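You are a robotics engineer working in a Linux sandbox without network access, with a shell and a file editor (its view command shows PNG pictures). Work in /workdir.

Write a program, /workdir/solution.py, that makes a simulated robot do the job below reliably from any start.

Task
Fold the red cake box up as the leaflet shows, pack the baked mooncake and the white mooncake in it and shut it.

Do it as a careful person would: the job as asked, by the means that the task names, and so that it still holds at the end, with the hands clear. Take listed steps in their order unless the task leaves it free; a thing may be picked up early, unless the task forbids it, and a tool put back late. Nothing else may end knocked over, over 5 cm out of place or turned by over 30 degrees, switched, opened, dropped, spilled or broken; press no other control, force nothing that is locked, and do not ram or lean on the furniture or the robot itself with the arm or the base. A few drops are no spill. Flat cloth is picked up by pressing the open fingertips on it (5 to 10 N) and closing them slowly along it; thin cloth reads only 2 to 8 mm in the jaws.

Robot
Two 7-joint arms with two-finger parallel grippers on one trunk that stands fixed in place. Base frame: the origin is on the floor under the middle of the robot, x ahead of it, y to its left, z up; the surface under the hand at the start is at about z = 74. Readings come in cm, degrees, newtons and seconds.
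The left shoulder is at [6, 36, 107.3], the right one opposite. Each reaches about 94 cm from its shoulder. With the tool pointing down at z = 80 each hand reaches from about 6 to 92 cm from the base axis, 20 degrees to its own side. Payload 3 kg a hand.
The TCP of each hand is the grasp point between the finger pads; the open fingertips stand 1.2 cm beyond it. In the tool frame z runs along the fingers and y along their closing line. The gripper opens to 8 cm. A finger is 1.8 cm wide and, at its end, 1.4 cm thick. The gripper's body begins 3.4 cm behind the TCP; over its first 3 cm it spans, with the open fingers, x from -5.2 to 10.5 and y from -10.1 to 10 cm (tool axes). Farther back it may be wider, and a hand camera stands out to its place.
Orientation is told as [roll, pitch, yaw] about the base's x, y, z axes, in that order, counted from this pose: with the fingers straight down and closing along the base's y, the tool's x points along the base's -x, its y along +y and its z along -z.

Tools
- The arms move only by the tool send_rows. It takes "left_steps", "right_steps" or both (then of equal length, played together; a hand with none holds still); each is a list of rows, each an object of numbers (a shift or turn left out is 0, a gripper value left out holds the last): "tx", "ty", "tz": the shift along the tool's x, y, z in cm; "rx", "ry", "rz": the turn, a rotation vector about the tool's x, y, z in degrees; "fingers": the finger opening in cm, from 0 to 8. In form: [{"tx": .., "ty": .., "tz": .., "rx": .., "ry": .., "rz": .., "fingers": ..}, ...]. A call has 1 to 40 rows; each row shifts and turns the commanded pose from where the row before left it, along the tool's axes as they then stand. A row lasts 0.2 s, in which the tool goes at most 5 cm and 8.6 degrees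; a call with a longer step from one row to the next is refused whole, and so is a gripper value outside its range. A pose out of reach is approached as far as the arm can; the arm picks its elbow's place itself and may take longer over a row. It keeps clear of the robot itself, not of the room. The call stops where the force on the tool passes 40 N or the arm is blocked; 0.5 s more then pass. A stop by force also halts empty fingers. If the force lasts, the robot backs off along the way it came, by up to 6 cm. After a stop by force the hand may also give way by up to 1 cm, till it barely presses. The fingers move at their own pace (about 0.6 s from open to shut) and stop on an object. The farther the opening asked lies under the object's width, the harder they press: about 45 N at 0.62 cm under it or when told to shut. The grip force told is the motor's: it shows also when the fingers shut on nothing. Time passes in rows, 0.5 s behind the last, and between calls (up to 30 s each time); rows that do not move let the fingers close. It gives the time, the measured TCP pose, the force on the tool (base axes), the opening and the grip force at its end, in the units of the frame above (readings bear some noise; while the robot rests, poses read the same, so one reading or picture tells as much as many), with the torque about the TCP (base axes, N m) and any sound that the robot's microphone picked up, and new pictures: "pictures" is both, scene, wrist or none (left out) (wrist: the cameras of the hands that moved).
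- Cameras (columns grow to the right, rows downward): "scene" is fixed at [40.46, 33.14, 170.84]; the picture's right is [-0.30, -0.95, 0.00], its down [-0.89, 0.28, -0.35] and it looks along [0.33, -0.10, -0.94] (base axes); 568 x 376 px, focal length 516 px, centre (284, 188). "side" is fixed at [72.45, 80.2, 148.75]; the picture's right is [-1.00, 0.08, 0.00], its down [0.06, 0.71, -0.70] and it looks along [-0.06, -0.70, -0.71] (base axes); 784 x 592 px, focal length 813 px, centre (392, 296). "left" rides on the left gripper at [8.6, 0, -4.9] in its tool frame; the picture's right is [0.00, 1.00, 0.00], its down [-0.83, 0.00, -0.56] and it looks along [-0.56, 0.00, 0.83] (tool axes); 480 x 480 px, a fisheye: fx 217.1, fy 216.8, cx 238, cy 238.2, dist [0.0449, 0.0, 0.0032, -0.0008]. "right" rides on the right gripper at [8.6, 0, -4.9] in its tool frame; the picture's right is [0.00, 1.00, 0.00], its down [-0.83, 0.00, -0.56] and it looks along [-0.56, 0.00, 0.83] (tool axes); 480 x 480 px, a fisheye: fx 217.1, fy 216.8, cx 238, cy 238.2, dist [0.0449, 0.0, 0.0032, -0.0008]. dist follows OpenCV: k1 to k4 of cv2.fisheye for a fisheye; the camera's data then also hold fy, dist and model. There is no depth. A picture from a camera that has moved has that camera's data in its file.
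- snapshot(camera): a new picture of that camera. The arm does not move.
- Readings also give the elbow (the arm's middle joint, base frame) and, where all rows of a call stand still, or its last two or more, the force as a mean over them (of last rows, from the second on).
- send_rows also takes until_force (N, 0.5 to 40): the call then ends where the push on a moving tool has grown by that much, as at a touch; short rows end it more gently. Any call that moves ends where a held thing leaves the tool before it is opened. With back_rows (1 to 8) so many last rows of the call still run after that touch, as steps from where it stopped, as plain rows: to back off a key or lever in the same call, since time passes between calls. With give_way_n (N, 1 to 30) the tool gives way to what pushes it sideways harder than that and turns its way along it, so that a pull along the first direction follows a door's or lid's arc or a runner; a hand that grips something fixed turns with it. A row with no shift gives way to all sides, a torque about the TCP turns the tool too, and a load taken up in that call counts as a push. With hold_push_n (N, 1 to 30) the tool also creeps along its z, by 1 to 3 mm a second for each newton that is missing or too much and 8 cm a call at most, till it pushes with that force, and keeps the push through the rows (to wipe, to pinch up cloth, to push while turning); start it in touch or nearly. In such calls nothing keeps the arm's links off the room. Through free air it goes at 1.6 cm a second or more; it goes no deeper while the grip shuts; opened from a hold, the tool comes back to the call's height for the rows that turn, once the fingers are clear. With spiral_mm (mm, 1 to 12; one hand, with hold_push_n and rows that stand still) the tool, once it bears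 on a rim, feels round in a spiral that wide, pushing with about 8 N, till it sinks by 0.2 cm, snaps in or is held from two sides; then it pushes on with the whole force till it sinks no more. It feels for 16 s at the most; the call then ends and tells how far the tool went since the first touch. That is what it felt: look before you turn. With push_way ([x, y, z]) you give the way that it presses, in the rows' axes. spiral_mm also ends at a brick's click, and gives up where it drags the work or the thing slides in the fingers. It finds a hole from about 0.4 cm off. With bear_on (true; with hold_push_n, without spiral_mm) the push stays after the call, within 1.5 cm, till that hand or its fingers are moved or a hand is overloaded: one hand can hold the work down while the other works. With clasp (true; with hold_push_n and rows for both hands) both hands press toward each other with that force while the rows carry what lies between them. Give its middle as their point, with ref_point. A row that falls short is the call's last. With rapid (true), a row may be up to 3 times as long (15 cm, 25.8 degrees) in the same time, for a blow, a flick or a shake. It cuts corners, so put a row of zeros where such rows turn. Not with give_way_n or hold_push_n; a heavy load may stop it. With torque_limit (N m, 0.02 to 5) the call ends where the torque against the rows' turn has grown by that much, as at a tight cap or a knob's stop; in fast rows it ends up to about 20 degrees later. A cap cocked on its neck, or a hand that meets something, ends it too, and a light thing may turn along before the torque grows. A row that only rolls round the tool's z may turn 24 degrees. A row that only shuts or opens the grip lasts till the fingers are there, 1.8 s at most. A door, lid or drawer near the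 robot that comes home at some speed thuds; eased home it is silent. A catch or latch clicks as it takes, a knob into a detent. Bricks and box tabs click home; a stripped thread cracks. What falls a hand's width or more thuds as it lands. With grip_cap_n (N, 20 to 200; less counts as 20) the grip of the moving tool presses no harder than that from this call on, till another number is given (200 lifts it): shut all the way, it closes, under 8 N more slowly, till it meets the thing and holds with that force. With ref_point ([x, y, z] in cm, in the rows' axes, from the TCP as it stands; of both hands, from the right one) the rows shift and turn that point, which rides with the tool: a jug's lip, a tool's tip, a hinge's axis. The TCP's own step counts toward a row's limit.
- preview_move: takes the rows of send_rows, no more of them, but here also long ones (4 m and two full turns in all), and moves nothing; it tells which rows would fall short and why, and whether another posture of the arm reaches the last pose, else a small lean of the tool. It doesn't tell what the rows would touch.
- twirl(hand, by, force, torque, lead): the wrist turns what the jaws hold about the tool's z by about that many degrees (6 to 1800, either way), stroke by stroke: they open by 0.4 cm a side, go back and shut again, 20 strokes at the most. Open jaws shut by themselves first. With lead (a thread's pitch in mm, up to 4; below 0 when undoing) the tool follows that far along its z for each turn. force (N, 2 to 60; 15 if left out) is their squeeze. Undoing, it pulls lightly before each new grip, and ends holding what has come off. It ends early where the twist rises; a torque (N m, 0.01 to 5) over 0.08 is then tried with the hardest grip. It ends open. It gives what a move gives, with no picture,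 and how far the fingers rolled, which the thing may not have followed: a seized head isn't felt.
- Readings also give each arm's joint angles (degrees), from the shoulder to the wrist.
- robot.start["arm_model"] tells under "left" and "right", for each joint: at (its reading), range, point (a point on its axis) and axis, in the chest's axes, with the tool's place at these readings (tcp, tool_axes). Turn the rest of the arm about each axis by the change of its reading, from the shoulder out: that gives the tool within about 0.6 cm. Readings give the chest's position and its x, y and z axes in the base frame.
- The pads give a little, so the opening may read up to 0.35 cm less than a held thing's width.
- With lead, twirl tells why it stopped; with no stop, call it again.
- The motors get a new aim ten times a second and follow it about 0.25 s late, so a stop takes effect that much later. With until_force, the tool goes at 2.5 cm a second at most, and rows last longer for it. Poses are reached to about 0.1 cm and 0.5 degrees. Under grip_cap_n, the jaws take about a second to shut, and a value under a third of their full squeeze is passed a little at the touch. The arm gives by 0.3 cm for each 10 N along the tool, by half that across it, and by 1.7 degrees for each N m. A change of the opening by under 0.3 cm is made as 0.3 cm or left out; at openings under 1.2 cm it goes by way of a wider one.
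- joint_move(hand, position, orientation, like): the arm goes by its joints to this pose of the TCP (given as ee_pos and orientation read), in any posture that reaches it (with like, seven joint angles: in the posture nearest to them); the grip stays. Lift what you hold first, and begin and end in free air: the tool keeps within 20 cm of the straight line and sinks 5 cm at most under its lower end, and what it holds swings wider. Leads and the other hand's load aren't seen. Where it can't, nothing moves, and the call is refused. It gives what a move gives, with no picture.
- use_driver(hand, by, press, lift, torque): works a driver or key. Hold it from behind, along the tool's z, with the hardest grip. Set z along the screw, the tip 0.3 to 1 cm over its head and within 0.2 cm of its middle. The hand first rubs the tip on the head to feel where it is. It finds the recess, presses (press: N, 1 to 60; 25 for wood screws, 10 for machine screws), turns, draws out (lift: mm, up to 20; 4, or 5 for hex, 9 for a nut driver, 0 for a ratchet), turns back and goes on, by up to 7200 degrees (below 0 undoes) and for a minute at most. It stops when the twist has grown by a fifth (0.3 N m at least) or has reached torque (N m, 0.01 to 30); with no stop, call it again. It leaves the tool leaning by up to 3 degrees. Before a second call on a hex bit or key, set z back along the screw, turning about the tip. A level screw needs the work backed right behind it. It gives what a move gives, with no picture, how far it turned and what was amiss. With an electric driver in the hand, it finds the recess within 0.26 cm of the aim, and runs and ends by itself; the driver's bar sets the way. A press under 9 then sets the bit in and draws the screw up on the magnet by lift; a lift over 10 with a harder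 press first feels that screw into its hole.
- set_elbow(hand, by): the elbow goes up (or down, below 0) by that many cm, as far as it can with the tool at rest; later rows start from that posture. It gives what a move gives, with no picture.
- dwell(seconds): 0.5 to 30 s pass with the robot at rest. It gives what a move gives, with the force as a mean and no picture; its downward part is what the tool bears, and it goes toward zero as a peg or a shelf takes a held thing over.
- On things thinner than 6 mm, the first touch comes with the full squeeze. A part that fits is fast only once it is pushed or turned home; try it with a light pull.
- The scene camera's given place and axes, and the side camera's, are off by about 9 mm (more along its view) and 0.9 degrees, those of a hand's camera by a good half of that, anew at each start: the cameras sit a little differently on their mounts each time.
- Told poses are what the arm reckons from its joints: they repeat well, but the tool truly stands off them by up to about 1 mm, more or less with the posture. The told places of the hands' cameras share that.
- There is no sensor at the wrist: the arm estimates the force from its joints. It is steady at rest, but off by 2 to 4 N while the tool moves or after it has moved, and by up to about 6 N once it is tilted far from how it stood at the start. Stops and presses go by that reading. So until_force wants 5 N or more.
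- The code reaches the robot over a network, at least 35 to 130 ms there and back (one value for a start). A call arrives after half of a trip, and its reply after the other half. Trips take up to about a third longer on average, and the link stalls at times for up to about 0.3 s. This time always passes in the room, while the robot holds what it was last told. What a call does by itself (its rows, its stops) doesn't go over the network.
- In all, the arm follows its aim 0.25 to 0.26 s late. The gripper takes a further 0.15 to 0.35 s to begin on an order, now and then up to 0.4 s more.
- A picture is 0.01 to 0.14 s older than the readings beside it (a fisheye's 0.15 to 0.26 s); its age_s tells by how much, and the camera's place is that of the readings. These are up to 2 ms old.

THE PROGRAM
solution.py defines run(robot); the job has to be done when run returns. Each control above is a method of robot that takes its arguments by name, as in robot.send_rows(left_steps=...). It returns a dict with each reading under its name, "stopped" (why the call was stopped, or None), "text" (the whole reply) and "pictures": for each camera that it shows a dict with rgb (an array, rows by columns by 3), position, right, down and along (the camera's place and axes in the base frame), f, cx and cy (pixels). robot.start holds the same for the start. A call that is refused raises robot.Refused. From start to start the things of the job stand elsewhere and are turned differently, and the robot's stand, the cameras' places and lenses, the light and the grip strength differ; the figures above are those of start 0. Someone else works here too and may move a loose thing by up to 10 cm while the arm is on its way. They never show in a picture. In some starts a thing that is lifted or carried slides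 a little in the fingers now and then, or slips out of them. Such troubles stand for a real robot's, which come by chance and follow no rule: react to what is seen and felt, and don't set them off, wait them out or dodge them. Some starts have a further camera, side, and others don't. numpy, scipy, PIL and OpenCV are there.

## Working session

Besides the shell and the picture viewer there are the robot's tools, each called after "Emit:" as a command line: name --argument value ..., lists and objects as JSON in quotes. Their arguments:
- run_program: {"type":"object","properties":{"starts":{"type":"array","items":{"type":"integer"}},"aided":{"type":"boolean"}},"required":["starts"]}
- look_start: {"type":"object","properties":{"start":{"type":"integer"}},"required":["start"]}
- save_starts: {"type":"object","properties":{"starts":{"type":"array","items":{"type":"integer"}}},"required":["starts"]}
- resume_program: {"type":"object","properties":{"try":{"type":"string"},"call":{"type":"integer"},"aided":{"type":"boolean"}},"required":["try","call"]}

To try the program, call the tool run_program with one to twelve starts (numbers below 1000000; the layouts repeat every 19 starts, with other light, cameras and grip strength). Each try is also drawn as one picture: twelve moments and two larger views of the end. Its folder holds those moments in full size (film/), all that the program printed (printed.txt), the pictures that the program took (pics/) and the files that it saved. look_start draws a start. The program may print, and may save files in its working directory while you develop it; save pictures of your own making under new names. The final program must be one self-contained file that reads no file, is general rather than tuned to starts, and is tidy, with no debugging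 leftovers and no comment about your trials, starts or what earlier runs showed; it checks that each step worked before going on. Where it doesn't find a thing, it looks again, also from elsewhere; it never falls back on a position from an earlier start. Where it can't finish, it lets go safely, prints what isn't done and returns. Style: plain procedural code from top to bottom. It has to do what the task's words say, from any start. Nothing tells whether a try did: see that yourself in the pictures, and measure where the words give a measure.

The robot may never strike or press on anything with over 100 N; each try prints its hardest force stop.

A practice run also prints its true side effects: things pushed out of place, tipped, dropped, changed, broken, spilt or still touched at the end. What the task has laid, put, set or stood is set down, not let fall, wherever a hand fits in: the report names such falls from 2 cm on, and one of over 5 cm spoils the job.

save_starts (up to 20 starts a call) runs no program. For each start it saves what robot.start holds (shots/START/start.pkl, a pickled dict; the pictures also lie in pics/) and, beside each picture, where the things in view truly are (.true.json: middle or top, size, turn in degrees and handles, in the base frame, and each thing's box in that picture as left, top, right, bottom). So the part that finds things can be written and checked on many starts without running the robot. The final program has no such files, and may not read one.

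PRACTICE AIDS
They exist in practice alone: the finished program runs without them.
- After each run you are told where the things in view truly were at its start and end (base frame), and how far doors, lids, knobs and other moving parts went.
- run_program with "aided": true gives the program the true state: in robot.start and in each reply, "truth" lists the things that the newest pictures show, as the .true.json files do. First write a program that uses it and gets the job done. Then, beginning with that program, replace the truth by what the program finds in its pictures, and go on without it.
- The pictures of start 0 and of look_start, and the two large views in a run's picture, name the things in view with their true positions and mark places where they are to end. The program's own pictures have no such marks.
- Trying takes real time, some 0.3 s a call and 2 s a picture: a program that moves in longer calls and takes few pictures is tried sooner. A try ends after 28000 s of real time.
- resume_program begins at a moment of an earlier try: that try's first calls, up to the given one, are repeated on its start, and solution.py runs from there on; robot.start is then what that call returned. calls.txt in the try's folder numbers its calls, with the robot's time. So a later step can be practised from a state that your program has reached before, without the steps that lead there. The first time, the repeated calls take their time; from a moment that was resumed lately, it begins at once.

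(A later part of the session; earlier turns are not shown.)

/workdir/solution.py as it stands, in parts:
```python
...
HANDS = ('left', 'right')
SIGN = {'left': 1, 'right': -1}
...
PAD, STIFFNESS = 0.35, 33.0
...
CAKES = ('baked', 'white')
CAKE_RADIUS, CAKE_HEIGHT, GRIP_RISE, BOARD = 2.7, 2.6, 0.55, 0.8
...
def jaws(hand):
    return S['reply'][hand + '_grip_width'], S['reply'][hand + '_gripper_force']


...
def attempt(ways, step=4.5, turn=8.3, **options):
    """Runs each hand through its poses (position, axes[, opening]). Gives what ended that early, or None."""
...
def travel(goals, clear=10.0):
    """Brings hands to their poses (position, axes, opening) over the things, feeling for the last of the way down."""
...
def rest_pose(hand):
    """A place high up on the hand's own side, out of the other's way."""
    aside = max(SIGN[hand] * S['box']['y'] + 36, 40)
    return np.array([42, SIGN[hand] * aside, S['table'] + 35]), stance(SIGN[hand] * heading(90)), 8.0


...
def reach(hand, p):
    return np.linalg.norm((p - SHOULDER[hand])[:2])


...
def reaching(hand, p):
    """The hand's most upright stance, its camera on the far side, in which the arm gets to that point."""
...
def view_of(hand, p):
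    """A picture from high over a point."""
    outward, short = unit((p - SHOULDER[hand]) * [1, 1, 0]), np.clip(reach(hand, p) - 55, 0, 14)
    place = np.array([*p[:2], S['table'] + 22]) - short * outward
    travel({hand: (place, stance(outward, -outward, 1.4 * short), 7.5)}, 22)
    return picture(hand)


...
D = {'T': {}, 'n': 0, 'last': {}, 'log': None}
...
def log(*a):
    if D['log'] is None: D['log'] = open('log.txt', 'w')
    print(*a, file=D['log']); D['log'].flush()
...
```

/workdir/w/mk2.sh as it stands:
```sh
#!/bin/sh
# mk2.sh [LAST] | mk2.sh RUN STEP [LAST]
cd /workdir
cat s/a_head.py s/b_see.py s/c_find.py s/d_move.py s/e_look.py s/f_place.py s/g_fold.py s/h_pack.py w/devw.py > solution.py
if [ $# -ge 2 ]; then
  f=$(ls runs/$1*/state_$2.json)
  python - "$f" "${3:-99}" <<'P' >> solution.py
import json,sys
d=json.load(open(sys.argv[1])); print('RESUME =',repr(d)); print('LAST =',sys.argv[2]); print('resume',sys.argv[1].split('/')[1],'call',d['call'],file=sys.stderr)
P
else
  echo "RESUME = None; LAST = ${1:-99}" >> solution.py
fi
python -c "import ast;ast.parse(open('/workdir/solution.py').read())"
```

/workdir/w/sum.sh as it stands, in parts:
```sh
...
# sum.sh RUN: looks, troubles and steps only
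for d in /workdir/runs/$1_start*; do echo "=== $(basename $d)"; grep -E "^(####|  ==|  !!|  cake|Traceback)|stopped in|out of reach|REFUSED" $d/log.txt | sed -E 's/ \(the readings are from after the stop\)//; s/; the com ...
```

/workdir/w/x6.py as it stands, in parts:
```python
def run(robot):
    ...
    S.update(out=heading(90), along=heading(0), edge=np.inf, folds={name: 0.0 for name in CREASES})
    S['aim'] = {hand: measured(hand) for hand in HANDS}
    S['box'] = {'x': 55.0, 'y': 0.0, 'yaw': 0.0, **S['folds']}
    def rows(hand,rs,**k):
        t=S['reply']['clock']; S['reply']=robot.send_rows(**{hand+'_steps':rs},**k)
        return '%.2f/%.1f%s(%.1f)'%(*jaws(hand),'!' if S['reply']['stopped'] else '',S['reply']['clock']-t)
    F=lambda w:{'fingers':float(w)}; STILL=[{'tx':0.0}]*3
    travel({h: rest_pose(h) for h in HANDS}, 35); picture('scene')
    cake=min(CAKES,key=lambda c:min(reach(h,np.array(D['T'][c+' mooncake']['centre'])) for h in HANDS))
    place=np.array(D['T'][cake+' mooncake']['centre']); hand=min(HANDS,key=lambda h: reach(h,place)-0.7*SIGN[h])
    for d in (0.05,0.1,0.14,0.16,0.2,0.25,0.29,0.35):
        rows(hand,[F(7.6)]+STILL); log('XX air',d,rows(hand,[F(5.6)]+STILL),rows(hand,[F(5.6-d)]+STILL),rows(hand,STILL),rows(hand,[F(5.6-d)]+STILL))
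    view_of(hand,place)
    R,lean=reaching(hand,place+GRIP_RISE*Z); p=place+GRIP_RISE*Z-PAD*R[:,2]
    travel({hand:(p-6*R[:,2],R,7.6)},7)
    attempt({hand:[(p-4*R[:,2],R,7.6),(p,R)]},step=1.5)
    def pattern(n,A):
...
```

Emit:
run_program --starts '[9,1,16,101]' --aided true

```text
start 9: the program ran to its end; ended at 391 s after 269 calls; force stops 0; side effects: none; picture: runs/058_start9/film.png
truly, at the start (base frame, cm): red cake box middle [60.4, 0.0, 74.1], turned 105.0 degrees; baked mooncake middle [86.7, -4.7, 76.1], turned 81.0 degrees; red cake box inside top [60.2, -0.1, 74.3], turned 105.0 degrees; white mooncake middle [82.3, -12.6, 76.1], turned 81.0 degrees; cake box leaflet middle [61.2, -39.7, 87.3], turned -174.0 degrees; red cake box left back ear middle [54.6, -13.0, 74.1], turned to 0.0 degrees (shut 90.0, open 0.0); red cake box left lid wing middle [45.7, -14.3, 74.1], turned to 0.0 degrees (shut 90.0, open 0.0); red cake box left side middle [63.3, -10.7, 74.1], turned to 0.0 degrees (shut 90.0, open 0.0); red cake box right side middle [57.5, 10.7, 74.1], turned to 0.0 degrees (shut 90.0, open 0.0); red cake box right front ear middle [66.5, 13.0, 74.1], turned to -0.0 degrees (shut 90.0, open 0.0); red cake box right back ear middle [48.8, 8.3, 74.1], turned to 0.0 degrees (shut 90.0, open 0.0); red cake box left front ear middle [72.2, -8.3, 74.1], turned to -0.0 degrees (shut 90.0, open 0.0); red cake box back wall middle [51.6, -2.4, 74.1], turned to -0.0 degrees (shut 90.0, open 0.0); red cake box lid middle [43.4, -4.6, 74.1], turned to -0.0 degrees (shut 90.0, open 0.0); red cake box front wall middle [69.2, 2.3, 74.1], turned to -0.0 degrees (shut 90.0, open 0.0); red cake box wall top middle [71.8,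 3.0, 74.1], turned to -0.0 degrees (shut 90.0, open 0.0)
truly, at the end (base frame, cm): red cake box middle [60.4, 0.0, 74.1], turned 105.0 degrees; baked mooncake middle [86.6, -4.7, 76.1], turned 81.0 degrees; red cake box inside top [60.2, -0.1, 74.3], turned 105.0 degrees; white mooncake middle [82.4, -12.8, 76.1], turned 83.0 degrees; cake board middle [84.5, -8.7, 74.4], turned 151.0 degrees; red cake box left front ear middle [72.2, -8.3, 74.1], turned to -0.0 degrees (shut 90.0, open 0.0); red cake box inner wall middle [74.4, 3.7, 74.1], turned to 0.0 degrees (shut 90.0, open 0.0); red cake box wall top middle [71.8, 3.0, 74.1], turned to -0.0 degrees (shut 90.0, open 0.0); red cake box left side middle [63.3, -10.7, 74.1], turned to 0.0 degrees (shut 90.0, open 0.0); red cake box front wall middle [69.2, 2.3, 74.1], turned to -0.0 degrees (shut 90.0, open 0.0); red cake box left back ear middle [54.6, -13.0, 74.1], turned to 0.0 degrees (shut 90.0, open 0.0); red cake box right front ear middle [66.5, 13.0, 74.1], turned to -0.0 degrees (shut 90.0, open 0.0); cake box leaflet middle [61.2, -39.7, 87.3], turned -174.0 degrees; red cake box back wall middle [51.6, -2.4, 74.1], turned to -0.0 degrees (shut 90.0, open 0.0); red cake box right side middle [57.5, 10.7, 74.1], turned to 0.0 degrees (shut 90.0, open 0.0); red cake box left lid wing middle [45.7, -14.3, 74.1], turned to 0.0 degrees (shut 90.0, open 0.0)
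truly, parts that move: red cake box left back ear turns from 90 (shut) to 0 (open) degrees: 0 at the start, 0 to 0 on the way, 0 at the end; red cake box left lid wing turns from 90 (shut) to 0 (open) degrees: 0 at the start, 0 to 0 on the way, 0 at the end; red cake box left side turns from 90 (shut) to 0 (open) degrees: 0 at the start, 0 to 0 on the way, 0 at the end; red cake box right side turns from 90 (shut) to 0 (open) degrees: 0 at the start, 0 to 0 on the way, 0 at the end; red cake box right front ear turns from 90 (shut) to 0 (open) degrees: -0 at the start, -0 to -0 on the way, -0 at the end; red cake box right back ear turns from 90 (shut) to 0 (open) degrees: 0 at the start, 0 to 0 on the way, 0 at the end; red cake box left front ear turns from 90 (shut) to 0 (open) degrees: -0 at the start, -0 to -0 on the way, -0 at the end; red cake box back wall turns from 90 (shut) to 0 (open) degrees: -0 at the start, -0 to -0 on the way, -0 at the end

start 1: the program ran to its end; ended at 408 s after 269 calls; force stops 0; side effects: none; picture: runs/058_start1/film.png
truly, at the start (base frame, cm): red cake box middle [54.7, -5.1, 74.1], turned 52.0 degrees; baked mooncake middle [89.3, -16.1, 76.1], turned -21.0 degrees; red cake box inside top [54.6, -5.0, 74.3], turned 52.0 degrees; white mooncake middle [82.5, -10.1, 76.1], turned -21.0 degrees; red cake box left front ear middle [55.3, -19.5, 74.1], turned to -0.0 degrees (shut 90.0, open 0.0); cake box leaflet middle [70.7, -37.2, 87.3], turned 175.0 degrees; red cake box left side middle [47.9, -13.8, 74.1], turned to -0.0 degrees (shut 90.0, open 0.0); red cake box right back ear middle [54.4, 9.2, 74.1], turned to 0.0 degrees (shut 90.0, open 0.0); red cake box right lid wing middle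 [46.7, 13.8, 74.1], turned to 0.0 degrees (shut 90.0, open 0.0); red cake box right side middle [61.5, 3.6, 74.1], turned to 0.0 degrees (shut 90.0, open 0.0); red cake box left back ear middle [40.8, -8.3, 74.1], turned to 0.0 degrees (shut 90.0, open 0.0); red cake box front wall middle [61.9, -10.7, 74.1], turned to -0.0 degrees (shut 90.0, open 0.0); red cake box wall top middle [64.1, -12.4, 74.1], turned to -0.0 degrees (shut 90.0, open 0.0); red cake box inner wall middle [66.2, -14.0, 74.1], turned to -0.0 degrees (shut 90.0, open 0.0); red cake box back wall middle [47.6, 0.5, 74.1], turned to -0.0 degrees (shut 90.0, open 0.0); red cake box right front ear middle [68.8, -2.0, 74.1], turned to -0.0 degrees (shut 90.0, open 0.0)
truly, at the end (base frame, cm): red cake box middle [54.7, -5.1, 74.1], turned 52.0 degrees; baked mooncake middle [89.3, -16.1, 76.1], turned -21.0 degrees; red cake box inside top [54.6, -5.0, 74.3], turned 52.0 degrees; white mooncake middle [82.5, -10.1, 76.1], turned -26.0 degrees; cake board middle [85.9, -13.1, 74.4], turned 49.0 degrees; red cake box right front ear middle [68.8, -2.0, 74.1], turned to -0.0 degrees (shut 90.0, open 0.0); red cake box inner wall middle [66.2, -14.0, 74.1], turned to -0.0 degrees (shut 90.0, open 0.0); red cake box wall top middle [64.1, -12.4, 74.1], turned to -0.0 degrees (shut 90.0, open 0.0); red cake box front wall middle [61.9, -10.7, 74.1], turned to -0.0 degrees (shut 90.0, open 0.0); red cake box right side middle [61.5, 3.6, 74.1], turned to 0.0 degrees (shut 90.0, open 0.0); cake box leaflet middle [70.7, -37.2, 87.3], turned 175.0 degrees; red cake box left front ear middle [55.3, -19.5, 74.1], turned to -0.0 degrees (shut 90.0, open 0.0); red cake box right back ear middle [54.4, 9.2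, 74.1], turned to 0.0 degrees (shut 90.0, open 0.0); red cake box left side middle [47.9, -13.8, 74.1], turned to -0.0 degrees (shut 90.0, open 0.0); red cake box back wall middle [47.6, 0.5, 74.1], turned to -0.0 degrees (shut 90.0, open 0.0); red cake box left back ear middle [40.8, -8.3, 74.1], turned to 0.0 degrees (shut 90.0, open 0.0)
truly, parts that move: red cake box left front ear turns from 90 (shut) to 0 (open) degrees: -0 at the start, -0 to -0 on the way, -0 at the end; red cake box left side turns from 90 (shut) to 0 (open) degrees: -0 at the start, -0 to -0 on the way, -0 at the end; red cake box right back ear turns from 90 (shut) to 0 (open) degrees: 0 at the start, 0 to 0 on the way, 0 at the end; red cake box right lid wing turns from 90 (shut) to 0 (open) degrees: 0 at the start, 0 to 0 on the way, 0 at the end; red cake box right side turns from 90 (shut) to 0 (open) degrees: 0 at the start, 0 to 0 on the way, 0 at the end; red cake box left back ear turns from 90 (shut) to 0 (open) degrees: 0 at the start, 0 to 0 on the way, 0 at the end; red cake box front wall turns from 90 (shut) to 0 (open) degrees: -0 at the start, -0 to -0 on the way, -0 at the end; red cake box wall top turns from 90 (shut) to 0 (open) degrees: -0 at the start, -0 to -0 on the way, -0 at the end

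start 16: the program ran to its end; ended at 431 s after 269 calls; force stops 0; side effects: none; picture: runs/058_start16/film.png
truly, at the start (base frame, cm): red cake box middle [48.0, 9.9, 74.1], turned -62.0 degrees; baked mooncake middle [85.1, 31.7, 76.1], turned -70.0 degrees; red cake box inside top [48.1, 10.0, 74.3], turned -62.0 degrees; white mooncake middle [85.2, 40.7, 76.1], turned -70.0 degrees; red cake box left back ear middle [50.8, 23.9, 74.1], turned to 0.0 degrees (shut 90.0, open 0.0); red cake box right front ear middle [44.9, -4.2, 74.1], turned to -0.0 degrees (shut 90.0, open 0.0); red cake box right side middle [53.1, 0.1, 74.1], turned to 0.0 degrees (shut 90.0, open 0.0); red cake box left lid wing middle [59.2, 27.0, 74.1], turned to 0.0 degrees (shut 90.0, open 0.0); red cake box left side middle [42.8, 19.7, 74.1], turned to -0.0 degrees (shut 90.0, open 0.0); red cake box right back ear middle [61.1, 4.3, 74.1], turned to 0.0 degrees (shut 90.0, open 0.0); red cake box front wall middle [39.9, 5.7, 74.1], turned to -0.0 degrees (shut 90.0, open 0.0); red cake box wall top middle [37.5, 4.4, 74.1], turned to -0.0 degrees (shut 90.0, open 0.0); red cake box inner wall middle [35.1, 3.2, 74.1], turned to 0.0 degrees (shut 90.0, open 0.0); red cake box left front ear middle [34.7, 15.4, 74.1], turned to -0.0 degrees (shut 90.0, open 0.0); red cake box back wall middle [56.0, 14.1, 74.1], turned to -0.0 degrees (shut 90.0, open 0.0); cake box leaflet middle [80.9, -1.6, 87.3], turned -136.0 degrees
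truly, at the end (base frame, cm): red cake box middle [48.0, 9.9, 74.1], turned -62.0 degrees; baked mooncake middle [85.3, 31.8, 76.1], turned -75.0 degrees; red cake box inside top [48.1, 10.0, 74.3], turned -62.0 degrees; white mooncake middle [85.1, 40.7, 76.1], turned -70.0 degrees; cake board middle [85.1, 36.2, 74.4], turned 0.0 degrees; red cake box lid flap middle [70.8, 21.8, 74.1], turned to 0.0 degrees (shut 90.0, open 0.0); red cake box lid middle [63.6, 18.0, 74.1], turned to -0.0 degrees (shut 90.0, open 0.0); red cake box left lid wing middle [59.2, 27.0, 74.1], turned to 0.0 degrees (shut 90.0, open 0.0); red cake box right lid wing middle [68.5, 9.3, 74.1], turned to 0.0 degrees (shut 90.0, open 0.0); cake box leaflet middle [80.9, -1.6, 87.3], turned -136.0 degrees; red cake box back wall middle [56.0, 14.1, 74.1], turned to -0.0 degrees (shut 90.0, open 0.0); red cake box left back ear middle [50.8, 23.9, 74.1], turned to 0.0 degrees (shut 90.0, open 0.0); red cake box right back ear middle [61.1, 4.3, 74.1], turned to 0.0 degrees (shut 90.0, open 0.0); orange t-shirt middle [111.8, 57.9, 74.2], its own corners (two of the hem, then the upper outer ends) [[83.7, 62.5, 74.2], [107.2, 86.1, 74.2], [137.8, 67.6, 74.3], [102.1, 31.9, 74.3]], the middle of its top edge [126.1, 43.6, 74.2], 100% lying open
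truly, parts that move: red cake box left back ear turns from 90 (shut) to 0 (open) degrees: 0 at the start, 0 to 0 on the way, 0 at the end; red cake box right front ear turns from 90 (shut) to 0 (open) degrees: -0 at the start, -0 to -0 on the way, -0 at the end; red cake box right side turns from 90 (shut) to 0 (open) degrees: 0 at the start, 0 to 0 on the way, 0 at the end; red cake box left lid wing turns from 90 (shut) to 0 (open) degrees: 0 at the start, 0 to 0 on the way, 0 at the end; red cake box left side turns from 90 (shut) to 0 (open) degrees: -0 at the start, -0 to -0 on the way, -0 at the end; red cake box right back ear turns from 90 (shut) to 0 (open) degrees: 0 at the start, 0 to 0 on the way, 0 at the end; red cake box front wall turns from 90 (shut) to 0 (open) degrees: -0 at the start, -0 to -0 on the way, -0 at the end; red cake box wall top turns from 90 (shut) to 0 (open) degrees: -0 at the start, -0 to -0 on the way, -0 at the end

start 101: the program ran to its end; ended at 405 s after 269 calls; force stops 0; side effects: none; picture: runs/058_start101/film.png
truly, at the start (base frame, cm): red cake box middle [49.7, -12.6, 74.2], turned -78.0 degrees; baked mooncake middle [88.5, -14.0, 76.1], turned -73.0 degrees; red cake box inside top [49.9, -12.5, 74.3], turned -78.0 degrees; white mooncake middle [88.9, -5.0, 76.1], turned -73.0 degrees; red cake box right front ear middle [43.0, -25.4, 74.2], turned to -0.0 degrees (shut 90.0, open 0.0); red cake box wall top middle [38.2, -15.1, 74.2], turned to 0.0 degrees (shut 90.0, open 0.0); red cake box right side middle [52.1, -23.4, 74.2], turned to 0.0 degrees (shut 90.0, open 0.0); red cake box front wall middle [40.8, -14.5, 74.2], turned to -0.0 degrees (shut 90.0, open 0.0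); red cake box inner wall middle [35.5, -15.7, 74.2], turned to 0.0 degrees (shut 90.0, open 0.0); cake box leaflet middle [63.2, -40.9, 87.3], turned 168.0 degrees; red cake box right back ear middle [60.9, -21.4, 74.1], turned to 0.0 degrees (shut 90.0, open 0.0); red cake box left lid wing middle [65.0, 1.0, 74.2], turned to 0.0 degrees (shut 90.0, open 0.0); red cake box left front ear middle [38.3, -3.8, 74.2], turned to -0.0 degrees (shut 90.0, open 0.0); red cake box back wall middle [58.6, -10.6, 74.1], turned to 0.0 degrees (shut 90.0, open 0.0); red cake box left back ear middle [56.1, 0.1, 74.1], turned to 0.0 degrees (shut 90.0, open 0.0); red cake box left side middle [47.3, -1.8, 74.2], turned to 0.0 degrees (shut 90.0, open 0.0)
truly, at the end (base frame, cm): red cake box middle [49.7, -12.6, 74.2], turned -78.0 degrees; baked mooncake middle [88.5, -14.0, 76.1], turned -72.0 degrees; red cake box inside top [49.9, -12.5, 74.3], turned -78.0 degrees; white mooncake middle [88.9, -5.1, 76.1], turned -73.0 degrees; cake board middle [88.7, -9.6, 74.4], turned -3.0 degrees; red cake box lid flap middle [74.8, -7.0, 74.2], turned to -0.0 degrees (shut 90.0, open 0.0); red cake box right lid wing middle [69.3, -18.5, 74.2], turned to 0.0 degrees (shut 90.0, open 0.0); red cake box lid middle [66.9, -8.8, 74.2], turned to 0.0 degrees (shut 90.0, open 0.0); red cake box right back ear middle [60.9, -21.4, 74.1], turned to 0.0 degrees (shut 90.0, open 0.0); red cake box left lid wing middle [65.0, 1.0, 74.2], turned to 0.0 degrees (shut 90.0, open 0.0); red cake box back wall middle [58.6, -10.6, 74.1], turned to 0.0 degrees (shut 90.0, open 0.0); cake box leaflet middle [63.2, -40.9, 87.3], turned 168.0 degrees; red cake box left back ear middle [56.1, 0.1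, 74.1], turned to 0.0 degrees (shut 90.0, open 0.0); red cake box right side middle [52.1, -23.4, 74.2], turned to 0.0 degrees (shut 90.0, open 0.0); orange t-shirt middle [125.0, -13.1, 74.2], its own corners (two of the hem, then the upper outer ends) [[108.3, 10.0, 74.2], [141.6, 10.0, 74.2], [150.2, -24.6, 74.3], [99.8, -24.6, 74.3]], the middle of its top edge [125.0, -33.4, 74.2], 100% lying open; red cake box left side middle [47.3, -1.8, 74.2], turned to 0.0 degrees (shut 90.0, open 0.0)
truly, parts that move: red cake box right front ear turns from 90 (shut) to 0 (open) degrees: -0 at the start, -0 to -0 on the way, -0 at the end; red cake box wall top turns from 90 (shut) to 0 (open) degrees: 0 at the start, 0 to 0 on the way, 0 at the end; red cake box right side turns from 90 (shut) to 0 (open) degrees: 0 at the start, 0 to 0 on the way, 0 at the end; red cake box front wall turns from 90 (shut) to 0 (open) degrees: -0 at the start, -0 to -0 on the way, -0 at the end; red cake box inner wall turns from 90 (shut) to 0 (open) degrees: 0 at the start, 0 to 0 on the way, 0 at the end; red cake box right back ear turns from 90 (shut) to 0 (open) degrees: 0 at the start, 0 to 0 on the way, 0 at the end; red cake box left lid wing turns from 90 (shut) to 0 (open) degrees: 0 at the start, 0 to 0 on the way, 0 at the end; red cake box left front ear turns from 90 (shut) to 0 (open) degrees: -0 at the start, -0 to -0 on the way, -0 at the end
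```

```bash
cd /workdir; grep -h "XX air" runs/058_start9/log.txt; for n in seven single moving short min; do for A in 5.25 5.17; do echo "== $n $A"; for s in 9 1 16 101; do grep -h "XX $n $A" runs/058_start$s/log.txt | awk '{gsub(/\([0-9.]+\)/,""); split($4,a,"/"); split($6,b,"/"); printf "%s", $4; if ((a[1]-b[1])^2>0.003) printf ">%s", $6; printf " "}'; echo; done; done; done
```

```text
XX air 0.05 5.60/0.1(1.7) 5.60/0.0(1.4) 5.60/0.0(1.1) 5.60/0.1(1.4)
XX air 0.1 5.60/0.0(1.6) 5.60/0.1(1.3) 5.60/0.1(1.1) 5.60/0.0(1.4)
XX air 0.14 5.60/0.0(1.7) 5.60/0.1(1.3) 5.60/0.2(1.2) 5.60/0.0(1.3)
XX air 0.16 5.60/0.0(1.7) 5.60/0.1(1.4) 5.60/0.0(1.1) 5.60/0.1(1.4)
XX air 0.2 5.60/0.1(1.8) 5.30/0.1(1.3) 5.30/0.1(1.1) 5.30/0.1(1.4)
XX air 0.25 5.60/0.1(1.6) 5.30/0.1(1.3) 5.30/0.0(1.2) 5.30/0.1(1.3)
XX air 0.29 5.60/0.0(1.7) 5.30/0.1(1.4) 5.30/0.0(1.1) 5.30/0.1(1.4)
XX air 0.35 5.60/0.1(1.8) 5.20/0.0(1.3) 5.20/0.1(1.1) 5.20/0.1(1.4)
== seven 5.25
5.30/1.4 5.30/1.8 5.30/1.9 5.30/1.9 4.99/14.3! 
5.26/1.2 5.26/0.4 5.23/0.4 5.23/0.4 5.23/0.2 
5.28/1.6 5.28/1.1 5.28/1.6 5.17/3.7 5.30/0.1 
5.30/2.4 5.24/0.4 5.24/0.6 5.24/0.6 5.24/0.6 
== seven 5.17
5.26/2.8 5.26/2.8 5.26/2.7 5.26/2.5 5.26/2.3 
4.91/16.5! 5.23/1.2 5.19/1.1 5.19/1.1 5.19/1.0 
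5.25/2.1 4.94/16.3! 4.94/16.1! 4.94/16.2! 4.91/15.4 
5.20/0.0 5.20/1.0 5.20/1.5 5.20/0.6 5.20/0.8 
== single 5.25
4.99/14.4! 5.30/1.9 5.30/2.0 5.22/18.2>4.98/14.7 5.14/16.7>4.98/14.4 
5.30/0.8 5.26/0.3 5.23/0.2 5.23/0.0 5.23/0.1 
4.99/15.3 5.04/16.7>5.28/0.1 5.17/3.6 5.17/3.2 5.15/3.9 
4.93/16.0>5.30/0.9 5.24/0.1 5.24/0.4 5.24/0.1 5.24/0.2 
== single 5.17
5.23/3.3 5.23/3.8 5.22/3.4 5.22/3.6 5.22/3.6 
4.91/16.1! 5.19/1.7 5.11/3.6 5.23/1.4 5.23/0.5 
5.25/2.3 5.23/1.7 5.23/2.6 5.23/2.1 4.91/15.6! 
5.20/1.9 5.10/4.2 5.10/4.3 5.10/3.6 5.07/4.2 
== moving 5.25
4.99/14.9! 4.99/14.8! 4.99/14.5! 4.99/14.5! 4.99/14.6! 
5.30/0.4 5.26/0.0 5.23/0.9 5.23/0.1 5.23/0.0 
4.97/14.5 5.28/7.7 5.17/3.8 5.17/3.2 5.28/1.2 
5.17/3.7 5.24/0.0 5.24/0.0 5.24/0.0 5.24/0.1 
== moving 5.17
5.26/2.5 5.26/2.1 5.26/2.4 5.22/4.0 4.98/15.4! 
4.91/15.6! 4.88/15.0 5.07/3.3 5.19/1.0 5.07/2.8 
5.25/2.1 5.23/2.4 5.23/3.1 4.94/15.7! 4.91/15.3! 
5.10/3.8 5.10/3.8 5.10/3.4 5.10/4.0 5.10/3.9 
== short 5.25
4.99/14.4! 4.99/15.0! 4.99/14.3! 4.99/14.6! 4.99/14.9! 
5.26/1.3 5.26/0.1 5.23/0.1 5.23/0.0 5.23/0.0 
5.28/0.1 5.17/3.6 5.17/4.3 5.17/3.7 5.30/0.1 
5.17/3.2 5.24/0.1 5.24/0.1 5.24/0.1 5.24/0.0 
== short 5.17
5.23/3.1 5.22/3.2 5.22/3.3 5.25/2.6 5.22/3.1 
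4.91/15.8! 5.19/0.1>4.88/14.6 5.11/3.2 5.23/0.9 5.23/0.6 
5.25/2.0 5.23/1.8 5.23/1.8 5.23/1.2 4.91/15.6 
5.17/0.3 5.10/3.1 5.10/3.7 5.07/3.8 5.10/3.6 
== min 5.25
5.34/1.5 5.33/0.6 5.33/0.5 5.33/1.4 5.33/0.7 
5.30/1.3 5.26/0.0 5.23/0.1 5.54/0.2 5.54/0.1 
5.54/0.1 5.30/0.5 5.30/0.5 5.30/0.8 5.30/0.1 
5.30/0.7 5.24/0.1 5.24/0.0 5.24/0.1 5.24/0.1 
== min 5.17
5.42/0.0 5.42/0.0 5.30/2.1 5.46/0.2 5.30/1.7 
5.23/1.7 5.23/1.1 5.23/1.0 5.23/0.1 5.23/0.7 
5.43/0.0 5.43/0.1 5.28/1.2 5.25/1.2 5.28/1.7 
5.24/1.1 5.24/0.8 5.20/0.9 5.20/0.4 5.20/0.7 
```

```bash
cd /workdir; python - <<'E'
s=open('/workdir/w/x6.py').read()
i=s.index("    cake=min(CAKES")
s=s[:i]+'''    M=lambda w,k=1:{'tz':0.01*k,'fingers':float(w)}
    hand='right'
    for k in range(2):
        rows(hand,[F(7.6)]+STILL); log('XX chain',*[rows(hand,[F(w)]+STILL) for w in (5.6,5.45,5.3,5.15,5.0)])
        rows(hand,[F(7.6)]+STILL); log('XX up',*[rows(hand,[F(w)]+STILL) for w in (5.0,5.15,5.3,5.45,5.6)])
    for d in (0.1,0.14,0.16,0.17,0.18,0.19,0.2):
        o=[]
        for base in (5.1,5.13,5.16):
            rows(hand,[F(7.6)]+STILL); o.append(rows(hand,[M(base),M(base+d,-1)]+STILL*2))
        log('XX fly',d,*o)
    for n,cake in enumerate(CAKES):
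      try:
        place=np.array(D['T'][cake+' mooncake']['centre']); hand=min(HANDS,key=lambda h: reach(h,place)-0.7*SIGN[h])
        travel({h: rest_pose(h) for h in HANDS}, 35); view_of(hand,place)
        R,lean=reaching(hand,place+GRIP_RISE*Z); p=place+GRIP_RISE*Z-PAD*R[:,2]
        travel({hand:(p-6*R[:,2],R,7.6)},7)
        attempt({hand:[(p-4*R[:,2],R,7.6),(p,R)]},step=1.5)
        def reopen():
            for _ in range(2):
                rows(hand,[F(7.6)]+STILL)
                if jaws(hand)[0]>7.4: break
        if n==0:
            for A in (5.34,5.31,5.28):
                o=[]
                for k in range(8):
                    o.append(rows(hand,[M(A-0.15),M(A,-1)]+STILL*2)+'>'+rows(hand,STILL)); reopen()
                log('XX left',A,*o)
        else:
            for A in (5.33,5.33,5.33,5.33,5.3,5.3):
                log('XX tighten',A,rows(hand,[F(A)]+STILL),rows(hand,[F(A-0.21)]+STILL),rows(hand,STILL)); reopen()
        attempt({hand:[(p-6*R[:,2]+3*Z,R,7.6)]})
      except Trouble: pass
'''
open('/workdir/w/x7.py','w').write(s)
E
sh w/mk2.sh; cat w/x7.py >> solution.py
```

```text
(no output)
```

Emit:
run_program --starts '[9,16,1]' --aided true

```text
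start 9: the program ran to its end; ended at 341 s after 182 calls; force stops 0; side effects: none; picture: runs/059_start9/film.png
truly, at the start (base frame, cm): red cake box middle [60.4, 0.0, 74.1], turned 105.0 degrees; baked mooncake middle [86.7, -4.7, 76.1], turned 81.0 degrees; red cake box inside top [60.2, -0.1, 74.3], turned 105.0 degrees; white mooncake middle [82.3, -12.6, 76.1], turned 81.0 degrees; cake box leaflet middle [61.2, -39.7, 87.3], turned -174.0 degrees; red cake box left back ear middle [54.6, -13.0, 74.1], turned to 0.0 degrees (shut 90.0, open 0.0); red cake box left lid wing middle [45.7, -14.3, 74.1], turned to 0.0 degrees (shut 90.0, open 0.0); red cake box left side middle [63.3, -10.7, 74.1], turned to 0.0 degrees (shut 90.0, open 0.0); red cake box right side middle [57.5, 10.7, 74.1], turned to 0.0 degrees (shut 90.0, open 0.0); red cake box right front ear middle [66.5, 13.0, 74.1], turned to -0.0 degrees (shut 90.0, open 0.0); red cake box right back ear middle [48.8, 8.3, 74.1], turned to 0.0 degrees (shut 90.0, open 0.0); red cake box left front ear middle [72.2, -8.3, 74.1], turned to -0.0 degrees (shut 90.0, open 0.0); red cake box back wall middle [51.6, -2.4, 74.1], turned to -0.0 degrees (shut 90.0, open 0.0); red cake box lid middle [43.4, -4.6, 74.1], turned to -0.0 degrees (shut 90.0, open 0.0); red cake box front wall middle [69.2, 2.3, 74.1], turned to -0.0 degrees (shut 90.0, open 0.0); red cake box wall top middle [71.8, 3.0, 74.1], turned to -0.0 degrees (shut 90.0, open 0.0)
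truly, at the end (base frame, cm): red cake box middle [60.4, 0.0, 74.1], turned 105.0 degrees; baked mooncake middle [86.7, -4.7, 76.1], turned 81.0 degrees; red cake box inside top [60.2, -0.1, 74.3], turned 105.0 degrees; white mooncake middle [82.3, -12.7, 76.1], turned 81.0 degrees; cake board middle [84.5, -8.7, 74.4], turned 151.0 degrees; red cake box left front ear middle [72.2, -8.3, 74.1], turned to -0.0 degrees (shut 90.0, open 0.0); red cake box inner wall middle [74.4, 3.7, 74.1], turned to 0.0 degrees (shut 90.0, open 0.0); red cake box wall top middle [71.8, 3.0, 74.1], turned to -0.0 degrees (shut 90.0, open 0.0); red cake box left side middle [63.3, -10.7, 74.1], turned to 0.0 degrees (shut 90.0, open 0.0); red cake box front wall middle [69.2, 2.3, 74.1], turned to -0.0 degrees (shut 90.0, open 0.0); red cake box left back ear middle [54.6, -13.0, 74.1], turned to 0.0 degrees (shut 90.0, open 0.0); red cake box right front ear middle [66.5, 13.0, 74.1], turned to -0.0 degrees (shut 90.0, open 0.0); cake box leaflet middle [61.2, -39.7, 87.3], turned -174.0 degrees; red cake box back wall middle [51.6, -2.4, 74.1], turned to -0.0 degrees (shut 90.0, open 0.0); red cake box right side middle [57.5, 10.7, 74.1], turned to 0.0 degrees (shut 90.0, open 0.0); red cake box left lid wing middle [45.7, -14.3, 74.1], turned to 0.0 degrees (shut 90.0, open 0.0)
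truly, parts that move: red cake box left back ear turns from 90 (shut) to 0 (open) degrees: 0 at the start, 0 to 0 on the way, 0 at the end; red cake box left lid wing turns from 90 (shut) to 0 (open) degrees: 0 at the start, 0 to 0 on the way, 0 at the end; red cake box left side turns from 90 (shut) to 0 (open) degrees: 0 at the start, 0 to 0 on the way, 0 at the end; red cake box right side turns from 90 (shut) to 0 (open) degrees: 0 at the start, 0 to 0 on the way, 0 at the end; red cake box right front ear turns from 90 (shut) to 0 (open) degrees: -0 at the start, -0 to -0 on the way, -0 at the end; red cake box right back ear turns from 90 (shut) to 0 (open) degrees: 0 at the start, 0 to 0 on the way, 0 at the end; red cake box left front ear turns from 90 (shut) to 0 (open) degrees: -0 at the start, -0 to -0 on the way, -0 at the end; red cake box back wall turns from 90 (shut) to 0 (open) degrees: -0 at the start, -0 to -0 on the way, -0 at the end

start 16: the program ran to its end; ended at 358 s after 185 calls; force stops 0; side effects: none; picture: runs/059_start16/film.png
truly, at the start (base frame, cm): red cake box middle [48.0, 9.9, 74.1], turned -62.0 degrees; baked mooncake middle [85.1, 31.7, 76.1], turned -70.0 degrees; red cake box inside top [48.1, 10.0, 74.3], turned -62.0 degrees; white mooncake middle [85.2, 40.7, 76.1], turned -70.0 degrees; red cake box left back ear middle [50.8, 23.9, 74.1], turned to 0.0 degrees (shut 90.0, open 0.0); red cake box right front ear middle [44.9, -4.2, 74.1], turned to -0.0 degrees (shut 90.0, open 0.0); red cake box right side middle [53.1, 0.1, 74.1], turned to 0.0 degrees (shut 90.0, open 0.0); red cake box left lid wing middle [59.2, 27.0, 74.1], turned to 0.0 degrees (shut 90.0, open 0.0);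 red cake box left side middle [42.8, 19.7, 74.1], turned to -0.0 degrees (shut 90.0, open 0.0); red cake box right back ear middle [61.1, 4.3, 74.1], turned to 0.0 degrees (shut 90.0, open 0.0); red cake box front wall middle [39.9, 5.7, 74.1], turned to -0.0 degrees (shut 90.0, open 0.0); red cake box wall top middle [37.5, 4.4, 74.1], turned to -0.0 degrees (shut 90.0, open 0.0); red cake box inner wall middle [35.1, 3.2, 74.1], turned to 0.0 degrees (shut 90.0, open 0.0); red cake box left front ear middle [34.7, 15.4, 74.1], turned to -0.0 degrees (shut 90.0, open 0.0); red cake box back wall middle [56.0, 14.1, 74.1], turned to -0.0 degrees (shut 90.0, open 0.0); cake box leaflet middle [80.9, -1.6, 87.3], turned -136.0 degrees
truly, at the end (base frame, cm): red cake box middle [48.0, 9.9, 74.1], turned -62.0 degrees; baked mooncake middle [85.2, 31.7, 76.1], turned -72.0 degrees; red cake box inside top [48.1, 10.0, 74.3], turned -62.0 degrees; white mooncake middle [85.2, 40.6, 76.1], turned -71.0 degrees; cake board middle [85.1, 36.2, 74.4], turned 0.0 degrees; red cake box lid flap middle [70.8, 21.8, 74.1], turned to 0.0 degrees (shut 90.0, open 0.0); red cake box left lid wing middle [59.2, 27.0, 74.1], turned to 0.0 degrees (shut 90.0, open 0.0); red cake box lid middle [63.6, 18.0, 74.1], turned to -0.0 degrees (shut 90.0, open 0.0); orange t-shirt middle [111.8, 57.9, 74.2], its own corners (two of the hem, then the upper outer ends) [[83.7, 62.5, 74.2], [107.2, 86.1, 74.2], [137.8, 67.6, 74.3], [102.1, 31.9, 74.3]], the middle of its top edge [126.1, 43.6, 74.2], 100% lying open; red cake box right lid wing middle [68.5, 9.3, 74.1], turned to 0.0 degrees (shut 90.0, open 0.0); red cake box left back ear middle [50.8, 23.9, 74.1], turned to 0.0 degrees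 (shut 90.0, open 0.0); red cake box back wall middle [56.0, 14.1, 74.1], turned to -0.0 degrees (shut 90.0, open 0.0); cake box leaflet middle [80.9, -1.6, 87.3], turned -136.0 degrees
truly, parts that move: red cake box left back ear turns from 90 (shut) to 0 (open) degrees: 0 at the start, 0 to 0 on the way, 0 at the end; red cake box right front ear turns from 90 (shut) to 0 (open) degrees: -0 at the start, -0 to -0 on the way, -0 at the end; red cake box right side turns from 90 (shut) to 0 (open) degrees: 0 at the start, 0 to 0 on the way, 0 at the end; red cake box left lid wing turns from 90 (shut) to 0 (open) degrees: 0 at the start, 0 to 0 on the way, 0 at the end; red cake box left side turns from 90 (shut) to 0 (open) degrees: -0 at the start, -0 to -0 on the way, -0 at the end; red cake box right back ear turns from 90 (shut) to 0 (open) degrees: 0 at the start, 0 to 0 on the way, 0 at the end; red cake box front wall turns from 90 (shut) to 0 (open) degrees: -0 at the start, -0 to -0 on the way, -0 at the end; red cake box wall top turns from 90 (shut) to 0 (open) degrees: -0 at the start, -0 to -0 on the way, -0 at the end

start 1: the program ran to its end; ended at 338 s after 182 calls; force stops 0; side effects: none; picture: runs/059_start1/film.png
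truly, at the start (base frame, cm): red cake box middle [54.7, -5.1, 74.1], turned 52.0 degrees; baked mooncake middle [89.3, -16.1, 76.1], turned -21.0 degrees; red cake box inside top [54.6, -5.0, 74.3], turned 52.0 degrees; white mooncake middle [82.5, -10.1, 76.1], turned -21.0 degrees; red cake box left front ear middle [55.3, -19.5, 74.1], turned to -0.0 degrees (shut 90.0, open 0.0); cake box leaflet middle [70.7, -37.2, 87.3], turned 175.0 degrees; red cake box left side middle [47.9, -13.8, 74.1], turned to -0.0 degrees (shut 90.0, open 0.0); red cake box right back ear middle [54.4, 9.2, 74.1], turned to 0.0 degrees (shut 90.0, open 0.0); red cake box right lid wing middle [46.7, 13.8, 74.1], turned to 0.0 degrees (shut 90.0, open 0.0); red cake box right side middle [61.5, 3.6, 74.1], turned to 0.0 degrees (shut 90.0, open 0.0); red cake box left back ear middle [40.8, -8.3, 74.1], turned to 0.0 degrees (shut 90.0, open 0.0); red cake box front wall middle [61.9, -10.7, 74.1], turned to -0.0 degrees (shut 90.0, open 0.0); red cake box wall top middle [64.1, -12.4, 74.1], turned to -0.0 degrees (shut 90.0, open 0.0); red cake box inner wall middle [66.2, -14.0, 74.1], turned to -0.0 degrees (shut 90.0, open 0.0); red cake box back wall middle [47.6, 0.5, 74.1], turned to -0.0 degrees (shut 90.0, open 0.0); red cake box right front ear middle [68.8, -2.0, 74.1], turned to -0.0 degrees (shut 90.0, open 0.0)
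truly, at the end (base frame, cm): red cake box middle [54.7, -5.1, 74.1], turned 52.0 degrees; baked mooncake middle [89.3, -16.0, 76.1], turned -22.0 degrees; red cake box inside top [54.6, -5.0, 74.3], turned 52.0 degrees; white mooncake middle [82.5, -10.1, 76.1], turned -21.0 degrees; cake board middle [85.9, -13.1, 74.4], turned 49.0 degrees; red cake box right front ear middle [68.8, -2.0, 74.1], turned to -0.0 degrees (shut 90.0, open 0.0); red cake box inner wall middle [66.2, -14.0, 74.1], turned to -0.0 degrees (shut 90.0, open 0.0); red cake box wall top middle [64.1, -12.4, 74.1], turned to -0.0 degrees (shut 90.0, open 0.0); red cake box front wall middle [61.9, -10.7, 74.1], turned to -0.0 degrees (shut 90.0, open 0.0); red cake box right side middle [61.5, 3.6, 74.1], turned to 0.0 degrees (shut 90.0, open 0.0); cake box leaflet middle [70.7, -37.2, 87.3], turned 175.0 degrees; red cake box left front ear middle [55.3, -19.5, 74.1], turned to -0.0 degrees (shut 90.0, open 0.0); red cake box right back ear middle [54.4, 9.2, 74.1], turned to 0.0 degrees (shut 90.0, open 0.0); red cake box left side middle [47.9, -13.8, 74.1], turned to -0.0 degrees (shut 90.0, open 0.0); red cake box back wall middle [47.6, 0.5, 74.1], turned to -0.0 degrees (shut 90.0, open 0.0); red cake box left back ear middle [40.8, -8.3, 74.1], turned to 0.0 degrees (shut 90.0, open 0.0)
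truly, parts that move: red cake box left front ear turns from 90 (shut) to 0 (open) degrees: -0 at the start, -0 to -0 on the way, -0 at the end; red cake box left side turns from 90 (shut) to 0 (open) degrees: -0 at the start, -0 to -0 on the way, -0 at the end; red cake box right back ear turns from 90 (shut) to 0 (open) degrees: 0 at the start, 0 to 0 on the way, 0 at the end; red cake box right lid wing turns from 90 (shut) to 0 (open) degrees: 0 at the start, 0 to 0 on the way, 0 at the end; red cake box right side turns from 90 (shut) to 0 (open) degrees: 0 at the start, 0 to 0 on the way, 0 at the end; red cake box left back ear turns from 90 (shut) to 0 (open) degrees: 0 at the start, 0 to 0 on the way, 0 at the end; red cake box front wall turns from 90 (shut) to 0 (open) degrees: -0 at the start, -0 to -0 on the way, -0 at the end; red cake box wall top turns from 90 (shut) to 0 (open) degrees: -0 at the start, -0 to -0 on the way, -0 at the end
```

```bash
cd /workdir; for s in 9 16 1; do grep -h "XX" runs/059_start$s/log.txt | sed -E 's/\([0-9.]+\)//g' | awk -v s=$s 's==9 || $2=="left" || $2=="tighten" || $2=="fly"' ; done
```

```text
XX chain 5.60/0.1 5.60/0.0 5.30/0.0 5.30/0.1 4.99/0.1
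XX up 4.99/0.1 4.99/0.1 5.30/0.0 5.30/0.0 5.60/0.0
XX chain 5.60/0.2 5.60/0.0 5.30/0.0 5.30/0.0 4.99/0.1
XX up 4.99/0.1 4.99/0.1 5.30/0.1 5.30/0.1 5.60/0.1
XX fly 0.1 5.10/0.1 5.10/0.1 5.20/0.1
XX fly 0.14 5.10/0.0 5.10/0.0 5.20/0.1
XX fly 0.16 5.10/0.0 5.41/0.1 5.20/0.1
XX fly 0.17 5.10/0.0 5.41/0.1 5.20/0.0
XX fly 0.18 5.41/0.2 5.41/0.0 5.20/0.1
XX fly 0.19 5.41/0.0 5.41/0.0 5.20/0.1
XX fly 0.2 5.41/0.0 5.41/0.0 5.20/0.1
XX left 5.34 5.25/3.5>5.25/3.1 5.38/0.0>5.36/0.1 5.28/2.4>5.28/2.2 5.38/1.1>5.38/0.5 5.30/2.5>5.30/2.8 5.25/3.9>5.25/4.0 5.25/3.1>5.25/3.2 5.28/2.9>5.28/2.4
XX left 5.31 5.20/4.6>5.20/5.4 5.20/4.1>5.20/4.7 5.22/4.6>5.22/4.4 5.30/1.7>5.30/1.7 5.22/4.5>5.22/4.8 5.20/5.2>5.20/4.8 5.30/1.7>5.30/1.3 5.30/1.8>5.30/2.0
XX left 5.28 5.01/14.1>5.01/14.2 5.01/14.7>5.01/14.0 5.01/14.3>5.01/14.2 5.20/5.1>5.20/4.9 5.01/14.1>5.01/13.8 5.01/14.6>5.01/14.7 5.20/5.1>5.20/4.6 5.01/13.8>5.01/14.2
XX tighten 5.33 5.34/1.2 4.98/16.4! 4.98/16.7
XX tighten 5.33 5.25/2.8 5.25/2.8 5.25/3.1
XX tighten 5.33 5.25/3.0 5.25/3.1 5.25/2.7
XX tighten 5.33 5.34/0.3 5.10/1.1! 5.25/3.4
XX tighten 5.3 5.34/0.2 5.22/4.4 5.22/3.8
XX tighten 5.3 5.31/0.1 5.18/4.7 5.18/4.5
XX fly 0.1 5.10/0.0 5.10/0.1 5.20/0.1
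XX fly 0.14 5.10/0.0 5.10/0.2 5.20/0.1
XX fly 0.16 5.10/0.1 5.41/0.0 5.20/0.1
XX fly 0.17 5.10/0.0 5.41/0.1 5.20/0.0
XX fly 0.18 5.41/0.0 5.41/0.0 5.20/0.0
XX fly 0.19 5.41/0.1 5.41/0.1 5.20/0.0
XX fly 0.2 5.41/0.1 5.41/0.0 5.20/0.0
XX left 5.34 5.28/1.8>5.28/1.6 5.28/2.2>5.28/2.4 5.25/1.8>5.25/2.1 5.25/1.8>5.25/2.4 5.25/1.7>5.25/2.2 5.25/3.1>5.25/2.3 5.25/2.0>5.25/2.0 5.25/1.9>5.25/2.3
XX left 5.31 5.25/2.4>5.25/2.1 5.36/0.1>5.36/0.5 5.25/1.8>5.25/2.3 5.25/2.4>5.25/3.2 5.33/0.1>5.33/0.6 5.25/2.3>5.25/2.5 5.25/2.3>5.25/2.1 5.25/2.2>5.25/2.3
XX left 5.28 5.20/3.9>5.20/4.1 5.28/1.1>5.28/1.3 5.15/18.1>5.30/0.2 4.97/14.3>5.33/0.3 5.23/2.1>5.23/2.1 5.25/2.1>5.25/2.4 5.25/2.2>5.25/2.4 5.25/2.3>5.25/3.0
XX tighten 5.33 5.30/0.0 4.86/15.6! 4.86/15.5
XX tighten 5.33 5.36/0.1 5.15/2.3 5.15/2.3
XX tighten 5.33 5.36/0.1 5.15/1.8 5.15/2.0
XX tighten 5.33 5.36/0.0 5.15/1.8 5.15/2.1
XX tighten 5.3 5.25/0.0 5.25/0.0 5.25/0.0
XX tighten 5.3 5.25/0.0 5.25/0.1 5.25/0.0
XX fly 0.1 5.11/0.2 5.11/0.0 5.19/0.1
XX fly 0.14 5.11/0.0 5.11/0.1 5.19/0.0
XX fly 0.16 5.11/0.0 5.38/0.1 5.19/0.0
XX fly 0.17 5.11/0.1 5.38/0.1 5.19/0.1
XX fly 0.18 5.38/0.1 5.38/0.2 5.19/0.1
XX fly 0.19 5.38/0.1 5.38/0.0 5.19/0.0
XX fly 0.2 5.38/0.1 5.38/0.1 5.19/0.0
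XX left 5.34 5.30/1.8>5.30/2.3 5.26/1.8>5.26/2.4 5.26/2.2>5.26/1.7 5.26/1.5>5.26/2.5 5.26/2.3>5.26/2.3 5.26/2.6>5.26/1.8 5.26/2.0>5.26/2.4 5.26/1.7>5.26/2.0
XX left 5.31 5.26/2.1>5.26/2.6 5.26/2.2>5.26/2.2 5.26/2.5>5.26/2.2 5.26/2.1>5.26/2.3 5.26/2.3>5.26/2.4 5.26/2.2>5.26/2.0 5.26/2.4>5.26/2.3 5.26/2.0>5.26/2.2
XX left 5.28 4.99/14.8>4.99/16.2 5.03/16.5>5.34/1.0 5.26/2.5>5.26/2.7 5.26/2.3>5.26/2.2 5.26/2.4>5.26/2.2 5.26/2.3>5.26/2.6 5.26/2.8>5.26/2.3 5.26/2.1>5.26/2.6
XX tighten 5.33 5.30/0.6 4.99/18.1! 4.91/16.7
XX tighten 5.33 5.30/0.1 5.19/3.7 5.19/3.7
XX tighten 5.33 5.30/0.6 4.99/19.1! 4.91/16.5
XX tighten 5.33 5.34/0.1 5.19/3.6 5.19/3.3
XX tighten 5.3 5.30/1.3 5.19/3.6 5.19/3.5
XX tighten 5.3 5.30/0.9 5.19/3.8 5.19/4.3
```

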